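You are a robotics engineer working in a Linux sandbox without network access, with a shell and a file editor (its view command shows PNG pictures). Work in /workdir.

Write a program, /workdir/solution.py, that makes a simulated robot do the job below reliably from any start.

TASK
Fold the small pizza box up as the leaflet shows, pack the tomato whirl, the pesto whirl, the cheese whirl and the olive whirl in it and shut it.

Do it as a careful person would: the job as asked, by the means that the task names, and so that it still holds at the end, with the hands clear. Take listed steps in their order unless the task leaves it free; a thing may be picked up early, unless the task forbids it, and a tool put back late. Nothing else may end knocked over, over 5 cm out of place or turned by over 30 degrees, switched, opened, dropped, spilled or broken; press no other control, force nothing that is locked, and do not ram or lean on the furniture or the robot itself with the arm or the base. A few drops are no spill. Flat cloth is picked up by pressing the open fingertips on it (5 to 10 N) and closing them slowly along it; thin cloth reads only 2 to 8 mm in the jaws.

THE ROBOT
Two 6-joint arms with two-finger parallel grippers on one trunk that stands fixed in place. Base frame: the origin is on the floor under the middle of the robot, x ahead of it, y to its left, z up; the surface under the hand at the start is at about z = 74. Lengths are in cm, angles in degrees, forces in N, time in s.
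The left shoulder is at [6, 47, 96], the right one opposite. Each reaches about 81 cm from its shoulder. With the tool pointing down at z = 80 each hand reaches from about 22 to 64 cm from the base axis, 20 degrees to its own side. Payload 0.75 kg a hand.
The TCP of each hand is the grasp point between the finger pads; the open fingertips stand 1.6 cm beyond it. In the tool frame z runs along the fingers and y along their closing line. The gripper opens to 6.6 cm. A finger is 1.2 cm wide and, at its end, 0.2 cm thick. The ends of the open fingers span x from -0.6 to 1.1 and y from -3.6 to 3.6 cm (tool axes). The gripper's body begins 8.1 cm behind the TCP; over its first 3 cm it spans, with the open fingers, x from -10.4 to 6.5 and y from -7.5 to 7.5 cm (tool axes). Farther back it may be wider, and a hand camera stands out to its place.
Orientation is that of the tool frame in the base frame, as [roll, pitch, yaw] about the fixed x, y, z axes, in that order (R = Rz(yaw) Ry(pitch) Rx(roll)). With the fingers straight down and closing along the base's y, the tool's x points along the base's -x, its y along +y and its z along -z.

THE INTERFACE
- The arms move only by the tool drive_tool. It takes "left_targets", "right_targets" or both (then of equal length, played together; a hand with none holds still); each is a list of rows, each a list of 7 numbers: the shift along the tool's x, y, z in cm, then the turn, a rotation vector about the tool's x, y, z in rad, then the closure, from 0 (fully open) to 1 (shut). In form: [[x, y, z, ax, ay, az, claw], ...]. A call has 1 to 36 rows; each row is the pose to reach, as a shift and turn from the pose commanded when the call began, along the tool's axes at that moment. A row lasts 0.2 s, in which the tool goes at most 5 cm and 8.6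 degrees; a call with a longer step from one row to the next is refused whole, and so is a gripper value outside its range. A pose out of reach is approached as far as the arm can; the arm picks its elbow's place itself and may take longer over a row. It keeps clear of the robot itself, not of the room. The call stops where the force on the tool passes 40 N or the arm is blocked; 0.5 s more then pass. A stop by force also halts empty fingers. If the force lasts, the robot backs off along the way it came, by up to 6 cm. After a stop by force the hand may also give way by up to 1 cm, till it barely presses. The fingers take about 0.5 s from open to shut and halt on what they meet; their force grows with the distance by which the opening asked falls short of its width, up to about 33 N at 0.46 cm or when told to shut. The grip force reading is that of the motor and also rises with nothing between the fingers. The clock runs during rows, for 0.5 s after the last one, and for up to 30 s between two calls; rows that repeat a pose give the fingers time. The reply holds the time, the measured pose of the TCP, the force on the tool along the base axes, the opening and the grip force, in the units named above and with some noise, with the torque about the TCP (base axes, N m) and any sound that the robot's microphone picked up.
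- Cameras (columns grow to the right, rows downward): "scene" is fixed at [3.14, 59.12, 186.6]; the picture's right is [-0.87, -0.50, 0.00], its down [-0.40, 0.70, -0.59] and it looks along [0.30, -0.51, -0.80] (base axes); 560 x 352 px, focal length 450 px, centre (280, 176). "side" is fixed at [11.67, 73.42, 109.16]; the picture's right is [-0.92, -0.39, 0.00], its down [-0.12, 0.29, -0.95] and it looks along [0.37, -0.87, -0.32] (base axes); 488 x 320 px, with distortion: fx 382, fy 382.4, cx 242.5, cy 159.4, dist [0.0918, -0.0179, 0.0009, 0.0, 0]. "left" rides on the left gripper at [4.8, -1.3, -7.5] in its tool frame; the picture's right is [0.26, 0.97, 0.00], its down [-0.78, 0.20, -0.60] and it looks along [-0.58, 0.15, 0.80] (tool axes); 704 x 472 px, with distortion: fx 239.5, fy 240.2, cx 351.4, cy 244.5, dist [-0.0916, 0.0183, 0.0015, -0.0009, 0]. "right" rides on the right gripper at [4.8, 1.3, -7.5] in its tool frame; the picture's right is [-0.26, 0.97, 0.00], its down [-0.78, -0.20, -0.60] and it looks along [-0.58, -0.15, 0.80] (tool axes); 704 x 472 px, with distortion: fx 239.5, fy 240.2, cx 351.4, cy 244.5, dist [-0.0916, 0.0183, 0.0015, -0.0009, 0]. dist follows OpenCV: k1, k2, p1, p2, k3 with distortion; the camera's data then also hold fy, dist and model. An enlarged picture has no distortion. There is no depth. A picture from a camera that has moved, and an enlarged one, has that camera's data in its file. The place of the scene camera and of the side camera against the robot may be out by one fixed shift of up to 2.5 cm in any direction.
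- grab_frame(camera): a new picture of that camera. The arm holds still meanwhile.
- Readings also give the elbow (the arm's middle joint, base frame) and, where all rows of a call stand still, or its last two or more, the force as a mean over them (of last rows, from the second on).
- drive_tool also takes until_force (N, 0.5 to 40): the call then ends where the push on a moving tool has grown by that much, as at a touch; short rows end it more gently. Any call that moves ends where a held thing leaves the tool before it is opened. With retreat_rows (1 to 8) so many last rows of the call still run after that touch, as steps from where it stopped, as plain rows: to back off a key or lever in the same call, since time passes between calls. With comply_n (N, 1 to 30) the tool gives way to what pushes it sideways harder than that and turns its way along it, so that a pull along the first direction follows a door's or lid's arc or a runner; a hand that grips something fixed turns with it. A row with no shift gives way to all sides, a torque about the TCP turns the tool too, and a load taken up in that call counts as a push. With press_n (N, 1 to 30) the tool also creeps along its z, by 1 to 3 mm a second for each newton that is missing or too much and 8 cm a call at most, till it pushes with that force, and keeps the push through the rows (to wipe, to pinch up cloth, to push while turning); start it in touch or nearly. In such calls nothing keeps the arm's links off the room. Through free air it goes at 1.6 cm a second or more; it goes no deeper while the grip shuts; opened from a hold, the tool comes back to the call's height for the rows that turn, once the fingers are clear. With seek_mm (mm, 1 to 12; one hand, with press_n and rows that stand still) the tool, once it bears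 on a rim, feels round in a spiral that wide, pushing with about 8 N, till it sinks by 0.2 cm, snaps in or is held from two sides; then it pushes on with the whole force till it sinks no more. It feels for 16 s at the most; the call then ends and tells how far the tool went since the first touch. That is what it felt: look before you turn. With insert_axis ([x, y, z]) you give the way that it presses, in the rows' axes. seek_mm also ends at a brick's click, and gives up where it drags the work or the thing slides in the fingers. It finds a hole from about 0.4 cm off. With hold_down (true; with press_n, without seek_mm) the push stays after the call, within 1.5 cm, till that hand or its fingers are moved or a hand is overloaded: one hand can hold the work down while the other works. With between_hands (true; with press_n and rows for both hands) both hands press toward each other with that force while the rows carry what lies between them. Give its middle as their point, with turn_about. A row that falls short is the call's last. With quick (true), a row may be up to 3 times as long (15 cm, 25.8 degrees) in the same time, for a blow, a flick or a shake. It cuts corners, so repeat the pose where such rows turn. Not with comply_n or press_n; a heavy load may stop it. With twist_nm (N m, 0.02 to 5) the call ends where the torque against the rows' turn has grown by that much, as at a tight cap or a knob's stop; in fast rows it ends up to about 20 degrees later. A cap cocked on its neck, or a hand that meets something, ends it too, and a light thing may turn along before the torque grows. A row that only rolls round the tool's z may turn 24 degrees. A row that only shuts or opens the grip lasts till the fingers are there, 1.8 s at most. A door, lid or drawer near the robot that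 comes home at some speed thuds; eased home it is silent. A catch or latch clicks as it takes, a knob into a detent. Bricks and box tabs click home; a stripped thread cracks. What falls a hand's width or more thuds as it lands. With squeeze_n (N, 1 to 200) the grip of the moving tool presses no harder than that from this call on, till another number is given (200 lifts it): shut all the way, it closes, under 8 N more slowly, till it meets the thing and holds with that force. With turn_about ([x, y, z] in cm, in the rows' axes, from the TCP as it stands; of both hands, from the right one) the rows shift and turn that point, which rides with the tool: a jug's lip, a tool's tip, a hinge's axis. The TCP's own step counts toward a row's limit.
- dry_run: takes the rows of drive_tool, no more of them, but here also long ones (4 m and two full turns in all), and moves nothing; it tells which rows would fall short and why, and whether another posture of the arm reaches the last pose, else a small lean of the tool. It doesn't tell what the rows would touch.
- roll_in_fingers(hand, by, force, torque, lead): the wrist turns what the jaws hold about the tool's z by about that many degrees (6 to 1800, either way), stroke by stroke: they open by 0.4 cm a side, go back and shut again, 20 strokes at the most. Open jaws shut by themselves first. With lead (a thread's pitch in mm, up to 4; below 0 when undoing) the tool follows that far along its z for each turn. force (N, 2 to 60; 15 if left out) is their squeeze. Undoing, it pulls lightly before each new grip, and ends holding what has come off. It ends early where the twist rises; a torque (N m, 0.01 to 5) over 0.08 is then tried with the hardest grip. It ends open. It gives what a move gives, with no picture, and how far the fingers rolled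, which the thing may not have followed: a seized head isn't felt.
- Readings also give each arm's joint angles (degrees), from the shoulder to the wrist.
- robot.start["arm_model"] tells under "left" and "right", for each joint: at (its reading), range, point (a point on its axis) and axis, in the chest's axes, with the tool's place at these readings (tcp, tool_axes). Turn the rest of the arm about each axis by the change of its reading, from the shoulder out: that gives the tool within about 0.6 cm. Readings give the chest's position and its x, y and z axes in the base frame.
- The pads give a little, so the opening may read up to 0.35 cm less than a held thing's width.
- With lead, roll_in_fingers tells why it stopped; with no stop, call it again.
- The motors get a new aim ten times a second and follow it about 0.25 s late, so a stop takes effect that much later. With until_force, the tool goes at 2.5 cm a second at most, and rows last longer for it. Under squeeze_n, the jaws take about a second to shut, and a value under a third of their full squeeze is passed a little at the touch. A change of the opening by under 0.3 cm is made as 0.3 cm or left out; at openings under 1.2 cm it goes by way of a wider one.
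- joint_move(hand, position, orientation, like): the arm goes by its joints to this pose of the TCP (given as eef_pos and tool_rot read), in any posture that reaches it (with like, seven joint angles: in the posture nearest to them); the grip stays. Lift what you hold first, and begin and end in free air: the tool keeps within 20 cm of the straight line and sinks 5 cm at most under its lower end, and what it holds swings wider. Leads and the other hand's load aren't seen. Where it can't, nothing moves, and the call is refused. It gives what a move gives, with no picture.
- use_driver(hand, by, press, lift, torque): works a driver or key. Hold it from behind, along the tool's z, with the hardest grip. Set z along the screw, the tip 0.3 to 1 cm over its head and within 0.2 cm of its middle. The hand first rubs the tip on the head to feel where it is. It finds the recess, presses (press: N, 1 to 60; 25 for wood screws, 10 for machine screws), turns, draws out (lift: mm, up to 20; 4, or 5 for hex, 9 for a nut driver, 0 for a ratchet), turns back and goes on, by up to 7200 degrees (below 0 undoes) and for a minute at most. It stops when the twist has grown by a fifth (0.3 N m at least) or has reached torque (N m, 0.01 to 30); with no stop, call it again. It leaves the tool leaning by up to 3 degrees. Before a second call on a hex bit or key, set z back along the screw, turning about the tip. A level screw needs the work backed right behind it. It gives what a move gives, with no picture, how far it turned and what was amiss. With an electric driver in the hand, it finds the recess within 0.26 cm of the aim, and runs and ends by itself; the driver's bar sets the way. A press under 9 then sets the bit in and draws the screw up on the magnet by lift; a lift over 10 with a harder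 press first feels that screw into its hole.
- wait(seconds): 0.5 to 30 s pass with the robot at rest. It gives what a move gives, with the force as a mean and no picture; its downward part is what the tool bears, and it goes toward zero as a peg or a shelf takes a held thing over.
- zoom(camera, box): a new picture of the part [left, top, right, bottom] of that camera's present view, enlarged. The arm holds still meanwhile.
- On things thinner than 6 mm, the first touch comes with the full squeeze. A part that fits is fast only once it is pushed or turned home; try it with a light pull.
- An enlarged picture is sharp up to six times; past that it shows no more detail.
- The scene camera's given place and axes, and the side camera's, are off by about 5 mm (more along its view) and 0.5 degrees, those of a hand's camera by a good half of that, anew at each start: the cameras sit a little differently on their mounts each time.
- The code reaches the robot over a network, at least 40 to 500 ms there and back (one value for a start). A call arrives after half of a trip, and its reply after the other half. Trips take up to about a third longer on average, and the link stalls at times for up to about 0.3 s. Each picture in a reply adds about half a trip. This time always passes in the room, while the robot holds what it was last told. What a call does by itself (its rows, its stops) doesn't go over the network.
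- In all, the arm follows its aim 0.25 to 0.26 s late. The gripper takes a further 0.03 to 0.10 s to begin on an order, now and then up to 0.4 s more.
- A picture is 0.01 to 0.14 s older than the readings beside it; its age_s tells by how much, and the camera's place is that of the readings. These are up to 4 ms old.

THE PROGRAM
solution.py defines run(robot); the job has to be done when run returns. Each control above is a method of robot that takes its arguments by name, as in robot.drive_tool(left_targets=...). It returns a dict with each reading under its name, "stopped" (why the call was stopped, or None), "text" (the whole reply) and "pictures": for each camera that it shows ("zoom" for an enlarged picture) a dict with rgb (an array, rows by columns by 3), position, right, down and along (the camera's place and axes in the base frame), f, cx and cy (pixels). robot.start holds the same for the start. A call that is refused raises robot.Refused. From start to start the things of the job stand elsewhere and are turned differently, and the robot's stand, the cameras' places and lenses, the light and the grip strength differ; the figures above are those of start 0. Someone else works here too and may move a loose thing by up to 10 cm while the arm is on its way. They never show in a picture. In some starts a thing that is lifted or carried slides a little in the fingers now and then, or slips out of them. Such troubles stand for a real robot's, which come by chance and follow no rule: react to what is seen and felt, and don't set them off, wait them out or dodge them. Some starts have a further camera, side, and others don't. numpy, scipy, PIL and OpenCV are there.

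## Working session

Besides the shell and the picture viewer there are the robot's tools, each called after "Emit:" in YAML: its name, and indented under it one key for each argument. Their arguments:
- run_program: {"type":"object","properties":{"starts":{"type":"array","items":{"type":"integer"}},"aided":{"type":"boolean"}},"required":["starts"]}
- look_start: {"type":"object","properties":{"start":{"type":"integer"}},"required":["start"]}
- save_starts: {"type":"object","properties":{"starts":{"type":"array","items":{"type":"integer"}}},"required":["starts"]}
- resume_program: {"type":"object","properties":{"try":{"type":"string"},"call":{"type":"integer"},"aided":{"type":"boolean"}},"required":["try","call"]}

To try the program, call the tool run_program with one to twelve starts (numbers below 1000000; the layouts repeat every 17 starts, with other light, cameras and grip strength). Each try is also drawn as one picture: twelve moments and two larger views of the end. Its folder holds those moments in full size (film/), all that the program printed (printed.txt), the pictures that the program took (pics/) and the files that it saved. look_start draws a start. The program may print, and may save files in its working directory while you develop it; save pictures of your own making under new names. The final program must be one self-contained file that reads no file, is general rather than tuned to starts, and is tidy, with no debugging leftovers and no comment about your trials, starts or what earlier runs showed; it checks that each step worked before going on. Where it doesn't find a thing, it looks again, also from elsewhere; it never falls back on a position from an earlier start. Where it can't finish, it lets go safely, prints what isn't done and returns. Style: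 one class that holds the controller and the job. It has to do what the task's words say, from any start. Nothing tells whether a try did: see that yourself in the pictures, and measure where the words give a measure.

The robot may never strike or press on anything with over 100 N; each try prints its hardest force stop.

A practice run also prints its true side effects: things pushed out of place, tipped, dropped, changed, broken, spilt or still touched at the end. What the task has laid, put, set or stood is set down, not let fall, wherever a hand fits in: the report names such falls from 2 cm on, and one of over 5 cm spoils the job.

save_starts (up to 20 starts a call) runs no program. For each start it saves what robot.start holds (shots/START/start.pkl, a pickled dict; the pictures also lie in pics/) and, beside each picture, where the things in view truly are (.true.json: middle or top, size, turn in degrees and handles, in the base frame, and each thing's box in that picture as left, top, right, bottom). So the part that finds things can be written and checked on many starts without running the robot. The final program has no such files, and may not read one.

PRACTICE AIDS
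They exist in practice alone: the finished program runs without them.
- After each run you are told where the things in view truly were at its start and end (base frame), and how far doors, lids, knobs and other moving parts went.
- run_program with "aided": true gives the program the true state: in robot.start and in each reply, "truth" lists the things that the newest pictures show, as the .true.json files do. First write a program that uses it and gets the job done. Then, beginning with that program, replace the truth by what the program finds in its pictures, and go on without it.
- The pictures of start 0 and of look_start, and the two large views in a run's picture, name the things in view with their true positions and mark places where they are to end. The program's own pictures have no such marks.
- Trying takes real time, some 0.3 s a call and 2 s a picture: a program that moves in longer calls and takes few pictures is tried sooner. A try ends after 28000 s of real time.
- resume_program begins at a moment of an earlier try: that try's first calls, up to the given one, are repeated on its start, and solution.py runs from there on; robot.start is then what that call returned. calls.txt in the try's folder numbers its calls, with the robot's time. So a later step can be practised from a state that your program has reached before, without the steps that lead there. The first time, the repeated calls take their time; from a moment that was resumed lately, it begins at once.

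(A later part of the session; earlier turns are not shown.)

```bash
cd /workdir && cat p0_head.py p1_arm.py
```

```text
"""Fold the small pizza box as its leaflet shows, pack the four whirls in it and shut it.

Lengths are in cm, angles in degrees and forces in N. The box frame has its origin under the
middle of the base, x toward the right side wall, y toward the lid and z up.
"""
import re
from contextlib import suppress
from types import SimpleNamespace

import cv2
import numpy as np
from scipy.spatial import ConvexHull
from scipy.spatial.transform import Rotation

HANDS = ("left", "right")
UP = np.array([0.0, 0.0, 1.0])
DOWN = np.diag([-1.0, 1.0, -1.0])

# The gripper and the arm.
OPEN, HAND, REACH = 6.6, 21.6, 58.5
PARKING = {"left": (34, 36, 96), "right": (32, -28, 98)}
TIP = np.array([0.3, 0.0, 1.6])
FINGER = np.array([[1.56, 1.37, -1.4], [0.99, -0.02, 1.6], [-0.01, -0.03, 1.6], [-1.04, 0.23, -1.4]])
BODY = np.array([[0, 7.5, -8.1], [0, -7.5, -8.1], [6.5, 0, -7], [-10.4, 0, -8.1], [-6, 0, -8.1], [0, 0, -8.1]])
PLATFORM = (18.8, 85.5)
JOINTS = [0, 1, 3, 4, 5, 6]
STICTION = np.array([0.16, 1.08, 0.5, 0.18, 0.28, 0.2])
WEIGHT, WEIGHT_BEHIND = 9.5, 18.4
STIFFNESS = np.array([230.0, 205.0, 300.0, 36.0, 108.0, 36.0])

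# The blank: name, parent, a point of the crease, the way out from it, and the right half's outline.
CARD = 0.3
SPINE = [
    ("base", None, (0, 0), (0, 1), [(8.15, -8.65), (8.15, 8.65)]),
    ("front", "base", (0, -8.65), (0, -1), [(8.3, -8.65), (8.3, -13.75)]),
    ("top", "front", (0, -13.75), (0, -1), [(7.9, -13.75), (7.9, -14.5)]),
    ("inner", "top", (0, -14.5), (0, -1),
     [(7.9, -14.5), (7.6, -19.5), (6.2, -19.5), (6.1, -19.8), (2.9, -19.8), (2.8, -19.5)]),
    ("back", "base", (0, 8.65), (0, 1), [(8.15, 8.65), (8.15, 13.75)]),
    ("lid", "back", (0, 13.75), (0, 1), [(7.7, 13.75), (7.7, 14.35), (7.7, 29.3), (7.7, 30.05)]),
    ("flap", "lid", (0, 30.05), (0, 1), [(7.15, 30.05), (6.05, 34.35)]),
]
PAIRS = [
    ("side", "base", (8.15, 0), (1, 0), [(8.15, -8.33), (13.25, -8.33), (13.25, 8.33), (8.15, 8.33)]),
    ("front ear", "side", (10.8, -8.33), (0, -1),
     [(8.44, -8.33), (13.1, -8.33), (13.1, -12.4), (12.1, -14.35), (8.44, -14.35)]),
    ("back ear", "side", (10.8, 8.33), (0, 1),
     [(8.44, 8.33), (13.1, 8.33), (13.1, 12.15), (12.1, 14.15), (8.44, 14.15)]),
    ("wing", "lid", (7.7, 22), (1, 0),
     [(7.7, 14.35), (8.7, 14.6), (9.6, 15.35), (10.8, 16.8), (12, 19.1), (12, 27.75), (7.7, 29.3)]),
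]
SLOT = [(2.65, -8.33), (6.35, -8.33), (6.35, -7.87), (2.65, -7.87)]
SIDES = {"right": 1, "left": -1}

# The strip that becomes the front wall, and its shapes: flat, curled, raised, half up, sprung open and rolled in.
STRIP = ("front", "top", "inner")
SHAPES = [dict(zip(STRIP, angles)) for angles in
          ((0, 0, 0), (0, 1, 13), (15, 2, 15), (30, 4, 18), (42, 4, 18), (50, 48, 22), (51, 42, 62), (90, 85, 95))]

# The shapes of the back wall and the lid: laid back, sprung open, ajar and shut.
LIDS = [dict(back=30, lid=0), dict(back=48, lid=15), dict(back=53, lid=35), dict(back=53, lid=55, flap=70),
        dict(back=88, lid=80, flap=95), dict(back=90, lid=92, flap=88)]

# The whirls, the height at which the tray bears them, their places in the box and the way in.
WHIRL_RADIUS, WHIRL_HEIGHT, TRAY = 2.6, 2.2, 0.4
PLACES = [(2.3, 2.5), (-3.9, 2.5), (2.3, -3.7), (-3.9, -3.7)]
ENTRY = -135

# What is estimated: each arm's joint offsets, the box's place and turn, and the angle of each crease.
OFFSETS = {"left": slice(0, 6), "right": slice(6, 12)}
PLACE, TURN, FOLDS = slice(12, 15), slice(15, 18), slice(18, 33)


class Stuck(Exception):
    """A step could not be done."""


class PizzaBoxJob:
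    def __init__(self, robot):
        self.robot = robot
        self.reading = robot.start
        self.table, self.tray, self.limit, self.clicks = None, None, 60.5, 0
        self.random = np.random.default_rng(0)
        self.state = np.zeros(FOLDS.stop)
        self.state[PLACE], self.state[TURN] = (40, 10, 74), (0, 0, 180)
        self.spread = np.diag(np.r_[[1.5, 1.5, 1.5, 2.5, 3, 3.5] * 2, 30, 30, 0.3, 0.1, 0.1, 90, [0.2] * 15] ** 2)
        self.build_blank()
        self.arms = {hand: self.build_arm(hand) for hand in HANDS}
        for hand in HANDS:
            self.resume(hand)

    # ------------------------------------------------------------------ geometry

    @staticmethod
    def rot(axis, degrees=1.0):
        return cv2.Rodrigues(np.radians(np.asarray(axis, float) * degrees))[0]

    @staticmethod
    def rotvec(matrix):
        return Rotation.from_matrix(matrix).as_rotvec(degrees=True)

    @staticmethod
    def unit(vector):
        return vector / (np.linalg.norm(vector, axis=-1, keepdims=True) + 1e-9)

    @staticmethod
    def wrap(degrees):
        return (degrees + 180) % 360 - 180

    def pointing(self, yaw, lean=0.0, toward=0.0):
        """Fingers down and turned by yaw, then leant so that the tips point toward an azimuth."""
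        return self.rot(self.rot(UP, toward) @ [0, -1, 0], lean) @ self.rot(UP, yaw) @ DOWN

    # ------------------------------------------------------------------ the arms

    def build_arm(self, hand):
        model = self.reading["arm_model"][hand]
        chest, axes = np.array(self.reading["chest position"]), np.array(self.reading["chest axes"])
        return SimpleNamespace(
            zero=np.array(model["at"])[JOINTS],
            limits=np.array(model["range"])[JOINTS].T,
            points=np.array(model["point"])[JOINTS] @ axes + chest,
            axes=self.unit(np.array(model["axis"])[JOINTS] @ axes),
            tcp=np.array(model["tcp"]) @ axes + chest,
            frame=Rotation.from_matrix((np.array(model["tool_axes"]) @ axes).T).as_matrix(),
            gap=OPEN, mount=np.zeros(6), cast=None, held=None)

    def joints(self, hand):
        return np.array(self.reading[hand + "_joint angles"], float)[JOINTS]

    def forward(self, hand, joints):
        """The fingertips' middle, the tool's axes, and each joint's point and axis."""
        arm = self.arms[hand]
        turn, shift, points, axes = np.eye(3), np.zeros(3), [], []
        for point, axis, angle in zip(arm.points, arm.axes, joints - arm.zero):
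            points.append(turn @ point + shift)
            axes.append(turn @ axis)
            turn = turn @ self.rot(axis, angle)
            shift = points[-1] - turn @ point
        frame = turn @ arm.frame
        return turn @ arm.tcp + shift + frame @ TIP, frame, np.array(points), np.array(axes)

    def eased(self, hand, tip, frame):
        """The tool's axes, leant about the fingertips as far as it takes to keep the wrist in reach."""
        line = tip - self.arms[hand].points[1]
        length = np.linalg.norm(line)
        most = np.arccos(np.clip((length ** 2 + HAND ** 2 - REACH ** 2) / (2 * length * HAND), -1, 1))
        lean = np.degrees(np.arccos(frame[:, 2] @ line / length) - most)
        return self.rot(self.unit(np.cross(frame[:, 2], line)), max(lean, 0)) @ frame

    def inverse(self, hand, tip, frame, seed, margin=0.0):
        """The joint readings at which the hand truly has this pose, and by how much they miss it."""
        low, high = self.arms[hand].limits
        offsets, joints, frame = self.state[OFFSETS[hand]], np.array(seed, float), self.eased(hand, tip, frame)
        for _ in range(40):
            at, axes_now, points, axes = self.forward(hand, joints + offsets)
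            error = np.r_[tip - at, 0.35 * self.rotvec(frame @ axes_now.T)]
            if np.abs(error).max() < 2e-3:
                break
            slope = np.c_[np.radians(np.cross(axes, at - points)), 0.35 * axes].T
            step = slope.T @ np.linalg.solve(slope @ slope.T + 1e-4 * np.eye(6), error)
            joints = np.clip(joints + step * min(1, 17 / np.abs(step).max()), low + margin, high - margin)
        return joints, np.linalg.norm(error)

    def posture(self, hand, goal):
        """Joint angles for a pose, found afresh, and by how much they miss it."""
        arm = self.arms[hand]
        seed = np.array([0.0, 20, 70, 0, 85, 0])
        bearing = [np.degrees(np.arctan2(*(point - arm.points[0])[1::-1]))
                   for point in (self.forward(hand, seed)[0], goal.tip - HAND * goal.frame[:, 2])]
        seed[0] = np.sign(arm.axes[0, 2]) * self.wrap(bearing[1] - bearing[0])
        return min((self.inverse(hand, goal.tip, goal.frame, seed + [0, 0, 0, 0, 0, roll], 3) for roll in (0, 110, -110)),
                   key=lambda found: round(found[1], 1))

    def strain(self, hand, goals):
        """How awkward a path is: the worst miss, and else how near the wrist comes to the end of its roll."""
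        joints, worst = self.posture(hand, goals[0])[0], 0
        for goal in goals:
            joints, miss = self.inverse(hand, goal.tip, goal.frame, joints, 3)
            worst = max(worst, 100 * miss + abs(joints[5]))
        return worst

    def pose(self, hand):
        """Where the fingertips' middle and the tool's axes truly are."""
        return self.forward(hand, self.joints(hand) + self.state[OFFSETS[hand]])[:2]

    def opening(self, hand):
        return self.reading[hand + "_opening"]

    @staticmethod
    def goal(tip=None, frame=None, gap=None, push=(0, 0, 0), finger=0.0, rest=0):
        """A pose and opening to reach, the force to exert there at this place along the jaws, and rows to stay."""
        return SimpleNamespace(tip=tip, frame=frame, gap=gap, push=np.array(push, float), finger=finger, rest=rest)

    def lead(self, hand, joints, wrench=np.zeros(6)):
        """How far the soft joints must be told ahead to bear the hand and exert this force and torque."""
        tip, frame, points, axes = self.forward(hand, joints + self.state[OFFSETS[hand]])
        wrench = wrench + WEIGHT * np.r_[UP, np.cross(UP, WEIGHT_BEHIND * frame[:, 2])]
        return np.degrees(np.c_[np.cross(axes, tip - points), axes] @ wrench / 100 / STIFFNESS)

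    def resume(self, hand):
        """Take up an arm that has been told to stay where it is."""
        arm = self.arms[hand]
        arm.aim, arm.sense, arm.load, arm.gain = self.joints(hand), np.zeros(6), np.zeros(6), 0.8
        tip, frame = self.forward(hand, arm.aim + 0.75 * self.lead(hand, arm.aim))[:2]
        arm.sent = tip - frame @ TIP, frame

    def recover(self, hand):
        """A stop of one hand leaves both told to stay where they are: give the other its push again."""
        other = HANDS[hand == "left"]
        push = self.arms[other].load[:3]
        self.resume(hand)
        self.resume(other)
        if push.any():
            self.move(other, self.goal(push=push))

    def plan(self, hand, goals, step, turn, hold):
        """Rows of joint angles, with the lead that the soft and sticky joints need to get there."""
        arm = self.arms[hand]
        offsets = self.state[OFFSETS[hand]]
        joints, sense, load, gap = arm.aim, arm.sense, arm.load, arm.gap
        tip, frame = self.forward(hand, joints + offsets)[:2]
        rows, before = [], joints + self.lead(hand, joints, load)
        for goal in goals:
            end_tip = tip if goal.tip is None else np.array(goal.tip, float)
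            end_frame = frame if goal.frame is None else goal.frame
            end_gap = gap if goal.gap is None else goal.gap
            swing = self.rotvec(end_frame @ frame.T)
            end_load = np.r_[goal.push, np.cross(end_frame[:, 1] * goal.finger, goal.push)]
            count = int(np.ceil(max(1, np.linalg.norm(end_tip - tip) / step, np.linalg.norm(swing) / turn,
                                    np.linalg.norm(end_load[:3] - load[:3]) / 5)))
            for part in np.arange(1, count + 1) / count:
                at = tip + part * (end_tip - tip)
                wrench = load + part * (end_load - load)
                reached, miss = self.inverse(hand, at, self.rot(swing, part) @ frame, joints)
                if miss > 0.5:
                    raise Stuck(f"the {hand} hand can't reach {np.round(at, 1)}")
                lead = self.lead(hand, reached, wrench)
                sense = np.clip(sense + (reached + lead - before) / 0.15, -1, 1)
                joints, before = reached, reached + lead
                rows.append(SimpleNamespace(aim=joints, sense=sense, load=wrench, gap=gap + part * (end_gap - gap),
                                            joints=before + STICTION * sense))
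            rows += rows[-1:] * goal.rest
            tip, frame, gap, load = end_tip, end_frame, end_gap, end_load
        rows += rows[-1:] * max(hold, int(gap != arm.gap))
        gaps = [arm.gap] + [row.gap for row in rows]
        return [SimpleNamespace(**{**vars(row), "gap": late}) for row, late in zip(rows, gaps)]

    def steps(self, hand, rows):
        """The tool poses to command for these rows, none too far from the one before."""
        queue, (last_tcp, last_frame) = [], self.arms[hand].sent
        for row in rows:
            tip, frame = self.forward(hand, row.joints)[:2]
            shift, swing = tip - frame @ TIP - last_tcp, self.rotvec(frame @ last_frame.T)
            count = int(np.ceil(max(1, np.linalg.norm(shift) / 4.8, np.linalg.norm(swing) / 8.3)))
            for part in np.arange(1, count + 1) / count:
                queue.append((last_tcp + part * shift, self.rot(swing, part) @ last_frame, row))
            last_tcp, last_frame = queue[-1][:2]
        return queue

    def move(self, hand, *goals, step=2.5, turn=6.0, hold=0, carrying=False, **options):
        """Go through the goals. False if the hand was stopped on the way or lost what it was carrying."""
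        arm = self.arms[hand]
        queue = self.steps(hand, self.plan(hand, goals, step, turn, hold))
        while queue:
            chunk, (origin, axes) = queue[:36], arm.sent
            rows = [np.r_[(tcp - origin) @ axes, np.radians(self.rotvec(axes.T @ frame)),
                          np.clip(1 - row.gap / OPEN, 0, 1)].tolist() for tcp, frame, row in chunk]
            self.reading = self.robot.drive_tool(**{hand + "_targets": rows}, **options)
            stopped = self.reading["stopped"]
            self.clicks += self.reading["text"].count("click")
            number = re.search(r"row (\d+)", stopped or "")
            done = min(int(number.group(1)), len(chunk)) if number else len(chunk)
            (tcp, frame, row), queue = chunk[done - 1], queue[done:]
            arm.sent, arm.aim, arm.sense, arm.load, arm.gap = (tcp, frame), row.aim, row.sense, row.load, row.gap
            if stopped:
                self.recover(hand)
                if carrying or "left the tool" not in stopped:
                    return False
                queue = self.steps(hand, [row] + [entry[2] for entry in queue])
        return "out of reach" not in self.reading["text"]

    def go(self, hand, *goals, **options):
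        if not self.move(hand, *goals, **options):
            raise Stuck(f"the {hand} hand was stopped")

    def settle(self, hand, goal, within=0.2):
        """Reach a pose in free air exactly, and learn what pose the arm was truly told."""
        arm, goals = self.arms[hand], []
        change = self.posture(hand, goal)[0] - arm.aim
        start, count = self.pose(hand)[0], int(abs(change[5]) / 60)
        for part in np.arange(1, count + 1) / (count + 1):
            midway = self.forward(hand, arm.aim + part * change + self.state[OFFSETS[hand]])[1]
            goals.append(self.goal(start + part * (goal.tip - start), midway))
        for _ in range(3):
            self.go(hand, *goals, self.goal(goal.tip, goal.frame, goal.gap), turn=8)
            goals = []
            (aimed, aimed_frame), (now, now_frame) = (self.forward(hand, q)[:2] for q in (arm.aim, self.joints(hand)))
            miss, arm.aim = np.linalg.norm(now - aimed), self.joints(hand)
            if miss > 3:
                raise Stuck(f"the {hand} hand is held back")
            tcp, sent = arm.sent
            turned = self.rot(self.rotvec(now_frame @ aimed_frame.T), arm.gain) @ sent
            arm.sent = tcp + (sent - turned) @ TIP + arm.gain * (now - aimed), turned
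            arm.gain = max(0.7 * arm.gain, 0.4)
            if miss < within:
                break

    def travel(self, hand, goal, within=0.6):
        """Go to a pose in free air, over whatever part of the box is in the way."""
        tip, card = self.pose(hand)[0], self.outline()
        apart = np.linalg.norm((card[:, None] - np.linspace(tip, goal.tip, 12))[..., :2], axis=2).min(1)
        clear = (card[:, 2] + np.select([apart < 7, apart < 13], [2.5, -2.5], -99)).max()
        if np.linalg.norm(goal.tip - tip) > 4:
            if tip[2] < clear - 0.5:
                self.go(hand, self.goal(np.r_[tip[:2], clear]))
            if goal.tip[2] < clear - 0.5:
                self.settle(hand, self.goal(np.r_[goal.tip[:2], clear], goal.frame, goal.gap), 3)
        self.settle(hand, goal, within)

    def lift(self, hand, height=10):
        self.go(hand, self.goal(), self.goal(self.pose(hand)[0] + height * UP))

    def park(self, hand):
        place = np.array(PARKING[hand], float)
        if np.linalg.norm(self.pose(hand)[0] - place) > 3:
            self.travel(hand, self.goal(place, DOWN, OPEN), 3)

    def back_off(self, hand):
        """Open the jaws and draw the hand back and up."""
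        tip, frame = self.pose(hand)
        self.arms[hand].gap = self.opening(hand)
        if tip[2] < self.outline()[:, 2].max() + 3:
            self.move(hand, self.goal(gap=min(self.opening(hand) + 2, OPEN), rest=3),
                      self.goal(tip + 5 * (UP - frame[:, 2])), step=1.5, squeeze_n=200)
```

```bash
cd /workdir && cat p4_job.py
```

```text
    # ------------------------------------------------------------------ placing the box

    def facing(self, hand):
        """The azimuth from this hand's end of the box toward the other."""
        return self.yaw + (90 if hand == "left" else -90)

    def hover(self, hand, place, shapes=()):
        """Bring the hand over a pose that depends on the box, look, and correct till it is there."""
        for _ in range(4):
            self.travel(hand, place())
            self.look(hand, shapes)
            if np.linalg.norm(place().tip - self.pose(hand)[0]) < 1.5:
                return

    def carried_to(self, places, points):
        """Points that go with the box, were it at each of these places (x, y, yaw)."""
        x, y, z = self.in_box(np.array(points)).T
        moved = places[:, :1] + 1j * places[:, 1:2] + (x + 1j * y) * np.exp(1j * np.radians(places[:, 2:]))
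        return np.stack(np.broadcast_arrays(moved.real, moved.imag, z + self.state[PLACE][2]), -1)

    def slack(self, places, work):
        """For each place of the box, the least room that it and these poses of the hands have to spare."""
        card = self.carried_to(places, self.outline()[::12])
        borne = [self.spot(x, y) for x in (-6, 6) for y in (-6, 6)]
        margins = [self.limit - card[..., 0], np.linalg.norm(card - self.tray, axis=2) - 13]
        for hand, goals in work.items():
            body = self.carried_to(places, np.vstack([goal.tip + (BODY - TIP) @ goal.frame.T for goal in goals]))
            wrists = self.carried_to(places, [goal.tip - HAND * goal.frame[:, 2] for goal in goals])
            reach = np.linalg.norm(wrists - self.arms[hand].points[1], axis=2)
            margins += [REACH - reach, reach - 28, (body[..., ::2] - PLATFORM).max(2)]
            borne += [goal.tip + goal.finger * goal.frame[:, 1] for goal in goals if goal.push.any()]
        beyond = self.carried_to(places, borne)[..., :2] @ self.table[:, :2].T + self.table[:, 2]
        return np.hstack(margins + [-1 - beyond.max(2)]).min(1)

    def walls(self):
        """The walls that stand, so that the box can be taken by them."""
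        return [wall for wall in ("front", "right side", "left side") if self.angle(wall) > 60]

    def arrange(self, home, **work):
        """Move the box, if need be, to where the hands can take up these poses; an idle hand is parked."""
        yaws = np.arange(156, 235, 6) if self.walls() else self.yaw
        grid = np.stack(np.meshgrid(np.arange(28, 49), np.arange(0, 27), yaws), -1).reshape(-1, 3)
        places = np.vstack([[*self.state[PLACE][:2], self.yaw], grid])
        scores = (np.minimum(self.slack(places, work), 2) - 0.1 * np.linalg.norm(places[:, :2] - home, axis=1)
                  - 0.06 * np.abs(self.wrap(places[:, 2] - 180)))
        if scores[0] < scores.max() - 1:
            self.park("right")
            self.bring(places[scores.argmax()])
        for hand in HANDS:
            if hand not in work:
                self.park(hand)

    def bring(self, place):
        """Slide the box to a place (x, y, yaw): by a wall if one stands, else under the fingertips."""
        ends = np.array([[*self.state[PLACE][:2], self.yaw], place])
        wall = max(self.walls(), default=None,
                   key=lambda wall: min(self.slack(ends, {"left": [self.on_wall(wall, 0)]}).sum(), 0) + (wall == "front"))
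        for _ in range(2 if wall else 7):
            self.hover("left", lambda: self.on_wall(wall, OPEN, 12) if wall else self.on_base(8))
            shift, turn = np.r_[place[:2] - self.state[PLACE][:2], 0], self.wrap(place[2] - self.yaw)
            if np.linalg.norm(shift) < 1.5 and (abs(turn) < 5 or not wall):
                return
            if wall:
                self.pull(wall, shift, turn)
            else:
                self.drag(shift * min(1.4, 8 / np.linalg.norm(shift)))
        self.look("left")

    def on_base(self, height, press=0.0):
        return self.goal(self.spot(0, 0, height), self.pointing(self.facing("left")), OPEN, -press * UP)

    def drag(self, shift):
        """Press the left fingertips on the base and slide it; it follows them only in part."""
        self.settle("left", self.on_base(1.2))
        self.go("left", self.on_base(CARD), self.on_base(CARD, 10), step=0.5)
        self.state[PLACE] += shift
        self.move("left", self.on_base(CARD, 10), step=0.7)
        self.lift("left", 8)
        self.state[PLACE] -= 0.35 * shift
        self.disturb(0.5 + 0.2 * np.linalg.norm(shift), 3)

    def on_wall(self, wall, gap, height=2.5):
        """The left hand's jaws round the finished front wall or a side wall."""
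        if wall == "front":
            return self.goal(self.spot(0, -8.28, height), self.pointing(self.yaw + 180), gap)
        out = SIDES[wall.split()[0]] * (8.15 + 3 / np.tan(np.radians(self.angle(wall))))
        return self.goal(self.spot(out, -2, height), self.pointing(self.facing("left")), gap)

    def pull(self, wall, shift, turn):
        """Take a wall in the left hand's jaws and slide the box by it."""
        self.settle("left", self.on_wall(wall, 3.5, 6.5))
        self.go("left", self.on_wall(wall, 3.5), step=1)
        self.go("left", self.goal(gap=0), hold=4, squeeze_n=10)
        goals = []
        for _ in range(6):
            self.state[PLACE] += shift / 6
            self.state[TURN] += turn / 6 * UP
            goals.append(self.on_wall(wall, 0))
        self.disturb(0.5 + 0.05 * np.linalg.norm(shift), 3 + 0.1 * abs(turn))
        self.go("left", *goals, step=1, turn=3, hold=2)
        self.go("left", self.on_wall(wall, 3.5), self.goal(rest=2), self.on_wall(wall, OPEN, 12), squeeze_n=200)

    def pinning(self, hand, y, height=CARD, press=0.0, rest=0):
        frame = self.pointing(self.yaw + 90, 30, self.facing(hand))
        return self.goal(self.spot(0, y, height), frame, OPEN, -press * UP, rest=rest)

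    def pin(self, hand, y):
        """Hold the blank down on its middle line with the open fingertips."""
        self.hover(hand, lambda: self.pinning(hand, y, 10))
        self.settle(hand, self.pinning(hand, y, 1.5))
        self.go(hand, self.pinning(hand, y, press=1, rest=2), self.pinning(hand, y, press=12), step=0.5)

    # ------------------------------------------------------------------ sides, wings and flap

    @staticmethod
    def job(hand, panel, at, outer, width=0.0):
        """A hand at work on a panel: the place on its crease, which finger is outside, and the panel's width."""
        return SimpleNamespace(hand=hand, panel=panel, at=at, outer=outer, width=width)

    def jaws(self, job, inside, roll, width, height=CARD, press=0.0, gap=None, rest=0):
        """The hand astride a crease: one fingertip this far inside it, and rolled about that tip."""
        inward = -self.way(*self.outward[self.index[job.panel]])
        toward = np.degrees(np.arctan2(inward[1], inward[0]))
        across = -inward * np.cos(np.radians(roll)) + UP * np.sin(np.radians(roll))
        tip = self.spot(*job.at, height) + inside * inward + width / 2 * across
        return self.goal(tip, self.pointing(toward + 90 * job.outer, -roll, toward), width if gap is None else gap,
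                         -press * UP, -job.outer * width / 2 * (roll > -4), rest)

    def span(self, job, inside, angle, roll):
        """The opening at which the outer finger touches the panel."""
        angle, roll, radius = np.radians(angle), np.radians(roll), np.linspace(0, job.width, 60)
        x = -radius * np.cos(angle) - CARD / 2 * np.sin(angle) - inside
        z = radius * np.sin(angle) - CARD / 2 * (1 + np.cos(angle))
        across, up = z * np.sin(roll) - x * np.cos(roll), x * np.sin(roll) + z * np.cos(roll)
        return across[up >= 0].max() if (up >= 0).any() else across[-1]

    def prise(self, job, most, press=15):
        """Raise a flat or low panel: pinch its edge against a fingertip on its neighbour and roll the hand."""
        hand, angle = job.hand, np.radians(self.angle(job.panel))
        edge, rise = job.width * np.cos(angle), max(job.width * np.sin(angle) - CARD / 2, 0)
        inside, flat = OPEN - edge, rise < 0.8
        if flat:
            above, skim = self.jaws(job, inside - 0.5, -7, OPEN, 1.8), self.random.uniform(0.97, 1.05)
            inside, roll, widest = inside + 0.4, 14, OPEN - 1.2
            landing = [self.jaws(job, inside - 0.9, -7, OPEN, skim, rest=1), self.jaws(job, inside, -7, OPEN, skim),
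                       self.jaws(job, inside, -4.5, OPEN, 0.5, press)]
            tilts = np.r_[np.linspace(-4.5, 1, 9), np.linspace(2, roll, 8)]
            pinch = [self.jaws(job, inside - shut / 4, tilt, OPEN - shut / 2, max(CARD, -0.115 * tilt), press,
                               OPEN - 1.2 * shut) for tilt, shut in zip(tilts, np.interp(tilts, (-5, 0), (0, 1)))]
        else:
            above, roll, widest = self.jaws(job, inside - 0.5, 0, OPEN, 1.6), 0, OPEN
            landing = [self.jaws(job, inside - 0.5, 0, OPEN, 0.6), self.jaws(job, inside, 0, OPEN, 0.6),
                       self.jaws(job, inside, 0, OPEN, press=1, rest=1), self.jaws(job, inside, 0, OPEN, press=press)]
            pinch = [self.jaws(job, inside, 0, OPEN, press=press, gap=OPEN - 2, rest=4)]
        self.settle(hand, above)
        held = self.move(hand, *landing, step=0.4, turn=2) and self.move(hand, *pinch, squeeze_n=9)
        width, reached = self.opening(hand), 0
        inside -= (OPEN - width) / 2
        reach = width - edge
        self.arms[hand].gap = min(width - 0.5, widest)
        for rolls in np.linspace(roll, most, 7)[1:].reshape(3, 2):
            if not held or (flat and self.opening(hand) < min(width - 0.45, widest + 0.1)):
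                break
            goals = []
            for roll in rolls:
                along = min(rise + reach * np.sin(np.radians(roll)), job.width)
                width = np.sqrt(job.width ** 2 - along ** 2) + reach * np.cos(np.radians(roll))
                goals.append(self.jaws(job, inside, roll, width, press=press, gap=min(width - 0.5, widest)))
            reached = roll + np.degrees(np.arcsin(along / job.width))
            held = self.move(hand, *goals, turn=3, carrying=True)
        self.let_go(job, inside, roll)
        return reached

    def bend(self, job, target, most):
        """Fold a steep panel over: one fingertip holds its neighbour down while the other closes on it."""
        hand, angle = job.hand, self.angle(job.panel)
        inside = min(OPEN - job.width * np.cos(np.radians(angle)) - 0.6, job.width + 0.3)
        self.settle(hand, self.jaws(job, inside, 0, OPEN, 1.5))
        self.go(hand, self.jaws(job, inside, 0, OPEN, press=1, rest=2), self.jaws(job, inside, 0, OPEN, press=12), step=0.5)
        for angles in np.linspace(angle, target, 16).reshape(4, 4):
            rolls = np.clip(0.8 * (angles - max(angle, 65)), 0, most)
            goals = [self.jaws(job, inside, roll, self.span(job, inside, bent, roll), press=np.interp(bent, (80, 130), (12, 18)))
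                     for bent, roll in zip(angles, rolls)]
            if not self.move(hand, *goals, turn=4, squeeze_n=200):
                break
        self.let_go(job, inside, rolls[-1])

    def let_go(self, job, inside, roll):
        """Open the jaws about the inner fingertip, so that the panel springs back freely, and lift the hand."""
        self.arms[job.hand].gap = self.opening(job.hand)
        for press in (10, 2, 0):
            if self.move(job.hand, self.jaws(job, inside, 0.6 * roll, OPEN, press=press),
                         self.jaws(job, inside, 0.3 * roll, OPEN, press=0.4 * press),
                         self.jaws(job, inside, 0.1 * roll, OPEN, 0.8), self.jaws(job, inside, 0, OPEN, 7),
                         step=1.5, turn=4, squeeze_n=200):
                return
        raise Stuck(f"the {job.hand} hand is caught")

    def fold_poses(self, *jobs):
        return [self.jaws(job, inside, roll, OPEN, press=roll > 0) for job in jobs
                for inside, roll in ((OPEN - job.width, -7), (OPEN - job.width, 44), (job.width, 20))]

    def fold(self, job, home, rest, target, most):
        """Crease a panel that lies beside a flat one, in stages, till it stays at about the angle of rest."""
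        bends = 0
        for _ in range(12):
            self.arrange(home, **{job.hand: self.fold_poses(job)})
            self.hover(job.hand, lambda: self.jaws(job, np.interp(self.angle(job.panel), (30, 70), (1.5, 6)), 0, OPEN, 9))
            angle = self.angle(job.panel)
            if angle >= rest + 5 - 5 * min(bends, 3):
                return
            if angle < 50:
                reached = self.prise(job, 41 if angle < 12 else 32 if angle < 22 else 46 if angle < 35 else most)
            else:
                reached = min(target, 135) if angle < 58 else target
                self.bend(job, reached, most)
                bends += reached == target
            self.expect(job.panel, (max(0.6 * reached - 8, angle) + angle) / 2, 15)
            self.disturb()
        raise Stuck(f"the {job.panel} doesn't stay up")

    def fold_sides(self):
        jobs = [self.job("left", f"{side} side", (8.15 * sign, -2), -sign, 5.1) for side, sign in SIDES.items()]
        self.arrange((40, 17), left=self.fold_poses(*jobs))
        here = np.array([[*self.state[PLACE][:2], self.yaw]])
        for job in sorted(jobs, key=lambda job: -min(self.slack(here, {"left": self.fold_poses(job)})[0], 1)):
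            self.fold(job, (40, 17), 73, 146, 40)

    def fold_wings(self):
        for side, sign in SIDES.items():
            self.fold(self.job("right", f"{side} wing", (7.7 * sign, 24), sign, 4.3), (38, 14), 86, 172, 30)

    def fold_flap(self):
        self.fold(self.job("right", "flap", (0, 30.05), -1, 4.3), (38, 14), 40, 125, 30)

    # ------------------------------------------------------------------ the ears

    def fork(self, side, end, flip, angle, gap, lift=0.0, wall=86):
        """The jaws round an ear from above, with the ear and its side wall at these angles."""
        name, y = f"{side} {end} ear", 12.6 if end == "back" else -12.6
        point = self.placed(name, (SIDES[side] * 10.6, y), {name: angle, f"{side} side": wall})[0]
        across = flip * self.placed(name, (0, 0), {name: angle, f"{side} side": 90})[1][:, 2]
        return self.goal(point + lift * UP, np.c_[np.cross(UP, across), across, -UP], gap)

    def fold_ear(self, side, end, target):
        """Take an ear between the left hand's fingers and turn it well past square."""
        name, rest = f"{side} {end} ear", 0.6 * (target - 12)
        flip = min((1, -1), key=lambda flip: self.strain(
            "left", [self.fork(side, end, flip, angle, 0) for angle in (0, 50, 100, 150)]))
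        self.expect(name, self.angle(name), 7)
        for _ in range(4):
            self.hover("left", lambda: self.fork(side, end, flip, self.angle(name), OPEN, 8))
            first, wall = self.angle(name), self.angle(f"{side} side")
            if first > 72:
< truncated lines 255-360 >
...hind_wall(first, 2.5), step=1.5)
        self.move("left", *[behind_wall(angle) for angle in np.linspace(first, 92, 5)], step=0.6, hold=2)
        self.go("left", behind_wall(60), behind_wall(45, 1), self.outer_tip(-7, 12, -25), step=1.5)

    def stand_front(self):
        """Work the strip up off the table in stages while the right hand holds the base down."""
        poses = [self.outer_tip(-11.7, 0, -6), self.outer_tip(0.5, 8.9, -10), self.outer_tip(0, 4, -25)]
        self.arrange((38, 16), left=poses, right=[self.pinning("right", 4.5)])
        self.look_at_strip(SHAPES)
        self.pin("right", 4.5)
        curled = False
        for _ in range(10):
            if self.angle("front") > 34:
                return self.lift("right")
            if self.angle("front") > 17:
                self.push_front()
            elif curled or self.on_strip(5)[1] > 1:
                self.raise_strip()
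                curled = False
            else:
                self.curl_strip()
                curled = True
            self.disturb(0.3, 1, 2)
            self.look_at_strip(SHAPES[:5])
        raise Stuck("the front wall doesn't come up")

    def on_back_ears(self, height, gap, press=0.0):
        """The right hand leant far over, with the flanks of its fingers across both back ears."""
        frame = self.pointing(self.yaw - 90, 60, self.yaw - 90)
        along = 8.33 + 4.3 * np.cos(np.radians(self.angle("left back ear", "right back ear") / 2))
        return self.goal(self.spot(0, along, height) - frame @ [1.7, 0, -5.3], frame, gap, -press * UP)

    def hold_sides(self):
        """Keep both side walls upright, and the box in its place, by pressing the back ears down."""
        self.hover("right", lambda: self.on_back_ears(13, OPEN))
        self.settle("right", self.on_back_ears(7.2, OPEN))
        for height, gap, press in ((5.8, OPEN, 2), (5.7, OPEN, 10), (5.4, 5.6, 13), (5.1, 4.7, 15), (4.9, 4.0, 15)):
            self.go("right", self.on_back_ears(height, gap, press), step=0.4, hold=2)
        for side in SIDES:
            self.expect(f"{side} side", 90, 3)
            self.expect(f"{side} front ear", self.angle(f"{side} front ear") + 5, 5)
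        self.disturb(0.3, 1)

    def rolling(self, reach, front, top, inner, clear=0.0, press=0.0):
        """One fingertip on the outside of the inner wall and the other behind the front wall, at these angles."""
        upper = self.on_strip(reach, front, top, inner) - [clear, 0]
        height = min(3.6 * np.sin(np.radians(front)), upper[1])
        inside = min(-height / np.tan(np.radians(front)) - 0.2, upper[0] - 0.47 * (upper[1] - height))
        return self.astride(upper, (inside, height), press)

    def roll_strip(self):
        """Push the strip over the ears with one finger while the other props the front wall."""
        now = [self.angle(name) for name in STRIP]
        start = self.rolling(1.6, *now, 2)
        self.settle("left", self.goal(start.tip + 3 * UP, start.frame, start.gap))
        stages = ((1.6, (0, 0, 0), 0), (1.6, (55, 25, 25), 0), (1.5, (75, 35, 30), 0), (1.4, (88, 45, 30), 1),
                  (1.3, (90, 62, 35), 3), (1.3, (90, 80, 40), 5), (1.3, (90, 97, 45), 7), (2.4, (90, 94, 50), 4),
                  (3.4, (90, 92, 54), 3))
        path = [self.rolling(reach, *np.maximum(angles, now), 0, press) for reach, angles, press in stages]
        self.go("left", start, *path[:4], step=0.6, turn=3)
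        for goal in (*path[4:], self.astride((2.9, 1), (-0.9, 1.7), 3)):
            self.go("left", goal, step=0.6, turn=3)

    def pinch_wall(self):
        """Close the jaws on the inner wall till its tabs are over their slots, and stroke it down."""
        job = self.job("left", "front", (0, -8.65), 1)
        for inside, roll in zip(np.linspace(2.6, 0.8, 7), np.linspace(11, 0, 7)):
            height = 1 + 0.15 * (2.6 - inside)
            width = (inside + 0.15) * np.cos(np.radians(roll)) + (5.25 - height) * np.sin(np.radians(roll))
            self.go("left", self.jaws(job, inside, roll, width, height, 3, width - 0.3), hold=2, squeeze_n=13)
        self.go("left", self.goal(gap=0), hold=3, squeeze_n=8)
        if self.opening("left") < 1.3:
            self.move("left", self.jaws(job, 0.8, 0, 0.9, 0.8, 13, 0), hold=3)
        self.arms["left"].gap = self.opening("left")
        self.go("left", self.astride((1.8, 1.2), (-1, 1.2)), self.astride((2.3, 1.5), (-4.3, 1.5), rest=2),
                self.astride((2.3, 10), (-4.3, 10)), step=1.5, squeeze_n=200)

    def on_top(self, height, press=0.0):
        """The left hand's open fingertips on the top of the front wall."""
        return self.goal(self.spot(0, -8.1, height), self.pointing(self.facing("left")), OPEN, -press * UP)

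    def seat_tabs(self):
        """Press on the rolled wall till both tabs have clicked into their slots."""
        for most in (20, 24, 26):
            if self.angle("front") < 75:
                break
            self.settle("left", self.on_top(6.5))
            self.move("left", self.on_top(5.6), self.on_top(5.4, most / 2), self.on_top(5.4, most), step=0.4, hold=4)
            self.lift("left", 7)
            self.look("left", SHAPES[4:])
            if self.clicks >= 2:
                return self.angle("front") > 75
        return False

    def roll_front(self):
        """Roll the strip over the front ears and press its tabs home."""
        if min(self.angle(f"{side} back ear") for side in SIDES) < 72:
            self.fold_ears("back")
        poses = [self.rolling(2.5, 42, 30, 13), self.astride((2.9, 1), (-0.9, 1.7)), self.on_top(5)]
        self.arrange((38, 17), left=poses, right=[self.on_back_ears(5, OPEN)])
        self.look_at_strip(SHAPES[3:])
        if self.angle("front") < 75:
            self.hold_sides()
            self.look("left")
            self.clicks = 0
            self.roll_strip()
            self.go("right", self.on_back_ears(5.6, 4.6), self.on_back_ears(7.5, 6), self.on_back_ears(13, OPEN), step=0.8)
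            self.pinch_wall()
            self.disturb(1, 3, 2)
            self.hover("left", lambda: self.on_top(12), SHAPES[4:])
        if not self.seat_tabs():
            raise Stuck("the tabs aren't in their slots")
        for name in (*STRIP, "left side", "right side", "left front ear", "right front ear"):
            self.expect(name, 90, 1)
        self.disturb(0.3, 1)

    # ------------------------------------------------------------------ the back wall and the lid

    def by_wing(self, back, gap, above=0.0):
        """The right hand's jaws on the outer corner of the right wing, with the back wall this far up."""
        point = self.placed("right wing", (10.6, 26.3), {"back": back, "lid": 0, "right wing": 90})[0]
        return self.goal(point + above * UP, self.pointing(self.facing("right")), gap)

    def raise_lid(self):
        """Lift the lid by a wing, far enough to get behind it afterwards."""
        first = self.angle("back")
        self.settle("right", self.by_wing(first, 3.5, 3))
        self.go("right", self.by_wing(first, 3.5), step=1)
        self.go("right", self.goal(gap=0), hold=4, squeeze_n=10)
        self.move("right", *[self.by_wing(back, 0) for back in np.linspace(first, 65, 13)], step=1.5, hold=1)
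        self.go("right", *[self.by_wing(back, 0) for back in np.linspace(65, 25, 6)], self.by_wing(25, 3),
                self.goal(rest=2), self.by_wing(25, 3, 7), squeeze_n=200)
        self.expect("back", 19, 10)

    def on_lid(self, reach, back, lid, clear=0.0):
        """A place on the outside of the lid, as y and z in the box frame, at these angles."""
        point, turn = self.placed("lid", (0, 13.75 + reach), {"back": back, "lid": lid})
        return self.in_box(point - (CARD / 2 + clear) * turn[:, 2])[1:]

    def behind(self, y, z, lean, width=None):
        """The right hand's open jaws behind the lid, one above the other, placed by the upper fingertip."""
        width = np.clip(z - 4, 1.5, OPEN) if width is None else width
        return self.jaws(self.job("right", "back", (0, 8.65), -1), 8.65 - y, -lean, width, z)

    def under(self, back, lid, clear=0.0):
        """The right hand's upper finger under the lid's far edge, at these angles."""
        slant = np.radians(max(60, back + lid))
        return self.behind(*(self.on_lid(16.3, back, lid, clear) - 2.5 * np.array([np.cos(slant), np.sin(slant)])), 55)

    def push_lid(self):
        """Push the sloping lid up by its far edge till the back wall is upright."""
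        first, lid = self.angle("back"), self.angle("lid")
        y, z = self.on_lid(16.3, first, lid)
        self.travel("right", self.behind(y + 3, z + 4, 55), 0.2)
        self.go("right", self.behind(y + 2, z - 2, 55), self.under(first, lid, 1))
        self.go("right", *[self.under(back, lid) for back in np.linspace(first, 98, 11)], step=1.5, hold=1)

    def stand_back(self):
        """Crease the back wall, so that it stays half raised, while the left hand holds the base down."""
        poses = [self.by_wing(0, 0), self.by_wing(65, 0), self.under(19, 0), self.under(98, 0)]
        self.arrange((37, 9), left=[self.pinning("left", 2)], right=poses)
        self.pin("left", 2)
        for _ in range(3):
            self.hover("right", lambda: self.by_wing(self.angle("back"), OPEN, 8))
            if self.angle("back") > 12:
                break
            self.raise_lid()
            self.disturb(0.3, 1)
        else:
            raise Stuck("the lid doesn't come off the table")
        lid = self.angle("lid")
        self.push_lid()
        self.go("right", *[self.under(back, lid) for back in (85, 70, 55, 45, 30)], step=1.5)
        tip = self.pose("right")[0]
        self.go("right", self.goal(tip + self.way(0, 5)), self.goal(tip + self.way(0, 6, 8)))
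        self.lift("left")
        self.expect("back", 33, 8)
        self.expect("lid", lid, 4)
        self.disturb(0.3, 1)
        self.look("left")

    def over_hinge(self, lid, back_off=0.0):
        """The right hand with one fingertip on the lid and the other against the back wall."""
        y, z = self.on_lid(5.5, 90, lid)
        run, drop = 8.8 + back_off - y, z - 4.0
        return self.behind(y, z, np.degrees(np.arctan2(drop, run)), min(np.hypot(run, drop), OPEN))

    def lid_felt(self):
        """The lid's angle, were it against the right hand's fingertips with the back wall upright."""
        tip, frame = self.pose("right")
        tips = [self.in_box(tip + sign * self.opening("right") / 2 * frame[:, 1]) for sign in (1, -1)]
        return max([np.degrees(np.arctan2(8.65 - y, z - 5.25)) for _, y, z in tips if y < 7.5], default=0)

    def before(self, y, z, push=(0, 0), lean=48):
        """The left hand's open fingertips side by side, placed by their upper corners, pushing inward and down."""
        frame = self.pointing(self.yaw - 90, lean, self.yaw + 90)
        return self.goal(self.spot(0, y, z) - 0.55 * frame[:, 0], frame, OPEN, self.way(0, push[0], -push[1]))

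    def on_flap(self, lid, slant, clear=0.0, push=0.0):
        """The left hand on the flap, above the front wall, with the flap at this angle from straight up."""
        reach = min(self.on_lid(16.3, 90, lid)[1] - 6.9, 2.9)
        point, turn = self.placed("flap", (0, 30.05 + reach), {"back": 90, "lid": lid, "flap": slant - lid})
        return self.before(*self.in_box(point - (CARD / 2 + clear) * turn[:, 2])[1:], (push, 0))

    def look_at_lid(self, shapes=()):
        self.disturb(0.5, 2)
        self.travel("left", self.before(-12, 18, lean=60), 2)
        self.look("left", shapes)

    def push_back(self):
        """Push the back wall upright under a lid that is already creased."""
        def on_wall(back, clear=0.0):
            return self.behind(*(self.on_lid(-1.9, back, 0, clear) + [-0.4, 0.6]), 55, 0.7)

        first = self.angle("back")
        self.travel("right", on_wall(90, 8), 0.2)
        self.go("right", on_wall(first, 1.5), *[on_wall(back) for back in np.linspace(first, 90, 5)], step=0.7)

    def lower_lid(self):
        """Tip the lid over till its wings are in the box, while the left hand keeps the box from sliding."""
        self.hover("left", lambda: self.before(-13, 12, lean=60))
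        self.settle("left", self.before(-10.5, 4.3))
        self.go("left", self.before(-8.8, 4.3), step=0.7)
        if self.angle("back", "lid") < 75:
            self.push_lid()
            first = min(self.lid_felt(), 60)
            for reach, lid in ((11, 14), (9, 20), (7.5, 28), (6.3, 35), (5.5, 42)):
                lid = max(lid, first)
                self.go("right", self.behind(*self.on_lid(reach, 90, lid), min(52, 82 - lid), OPEN), step=1)
        else:
            self.push_back()
            first = np.clip(self.angle("lid"), 46, 64)
        for lid, back_off in ((46, 1.0), (52, 0.5), (58, 0.3), (64, 0.2), (70, 0.1)):
            if lid >= first - 3:
                self.go("right", self.over_hinge(lid, back_off), step=0.7, turn=3)
        self.go("left", self.before(-13, 4.3), self.before(-14, 12))

    def tuck_flap(self):
        """Push the flap behind the front wall with the left hand while the right one takes the lid down."""
        aim = 70
        for _ in range(5):
            self.expect("back", 89, 2.3)
            self.expect("lid", self.lid_felt(), 7)
            self.look_at_lid()
            first = self.angle("lid")
            if abs(first - 67) < 3.5:
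                break
            aim += np.clip(67 - first, -8, 8)
            self.go("right", self.over_hinge(aim), step=0.5)
        else:
            raise Stuck("the wings don't go into the box")
        slant = first + min(self.angle("flap") - 5, 50)
        self.settle("left", self.on_flap(first, slant, 2))
        self.go("left", *[self.on_flap(first, slant, 0, 4 * (slant > 160)) for slant in np.linspace(slant + 5, 184, 7)], step=0.7)
        for lid in np.linspace(first, 80, 6)[1:]:
            self.go("left", self.on_flap(lid, 183, 0, 4), step=0.5)
            self.go("right", self.over_hinge(aim + 1.25 * (lid - first)), step=0.5)
        self.go("left", self.before(-10, 7.5), self.before(-10, 11), step=1.5)
        self.move("right", self.over_hinge(aim + 88 - first), step=0.5)
        self.go("left", self.before(-5, 11), self.before(-5, 6.5), step=1)
        self.move("left", self.before(-5, 6.2, (0, 10)), hold=3)
        self.lift("left")
        self.go("right", self.over_hinge(65, 2))
        self.lift("right")

    def is_shut(self):
        return self.angle("back", "lid") > 174

    def shut(self):
        if not self.is_shut():
            self.arrange((36, 7), left=[self.before(-8.8, 4.3), self.before(-5, 11)],
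                         right=[self.under(33, 0), self.over_hinge(46), self.over_hinge(90)])
            self.lower_lid()
            self.tuck_flap()
            self.park("right")
            self.look_at_lid(LIDS)
        if not self.is_shut():
            raise Stuck("the lid has sprung open")
```

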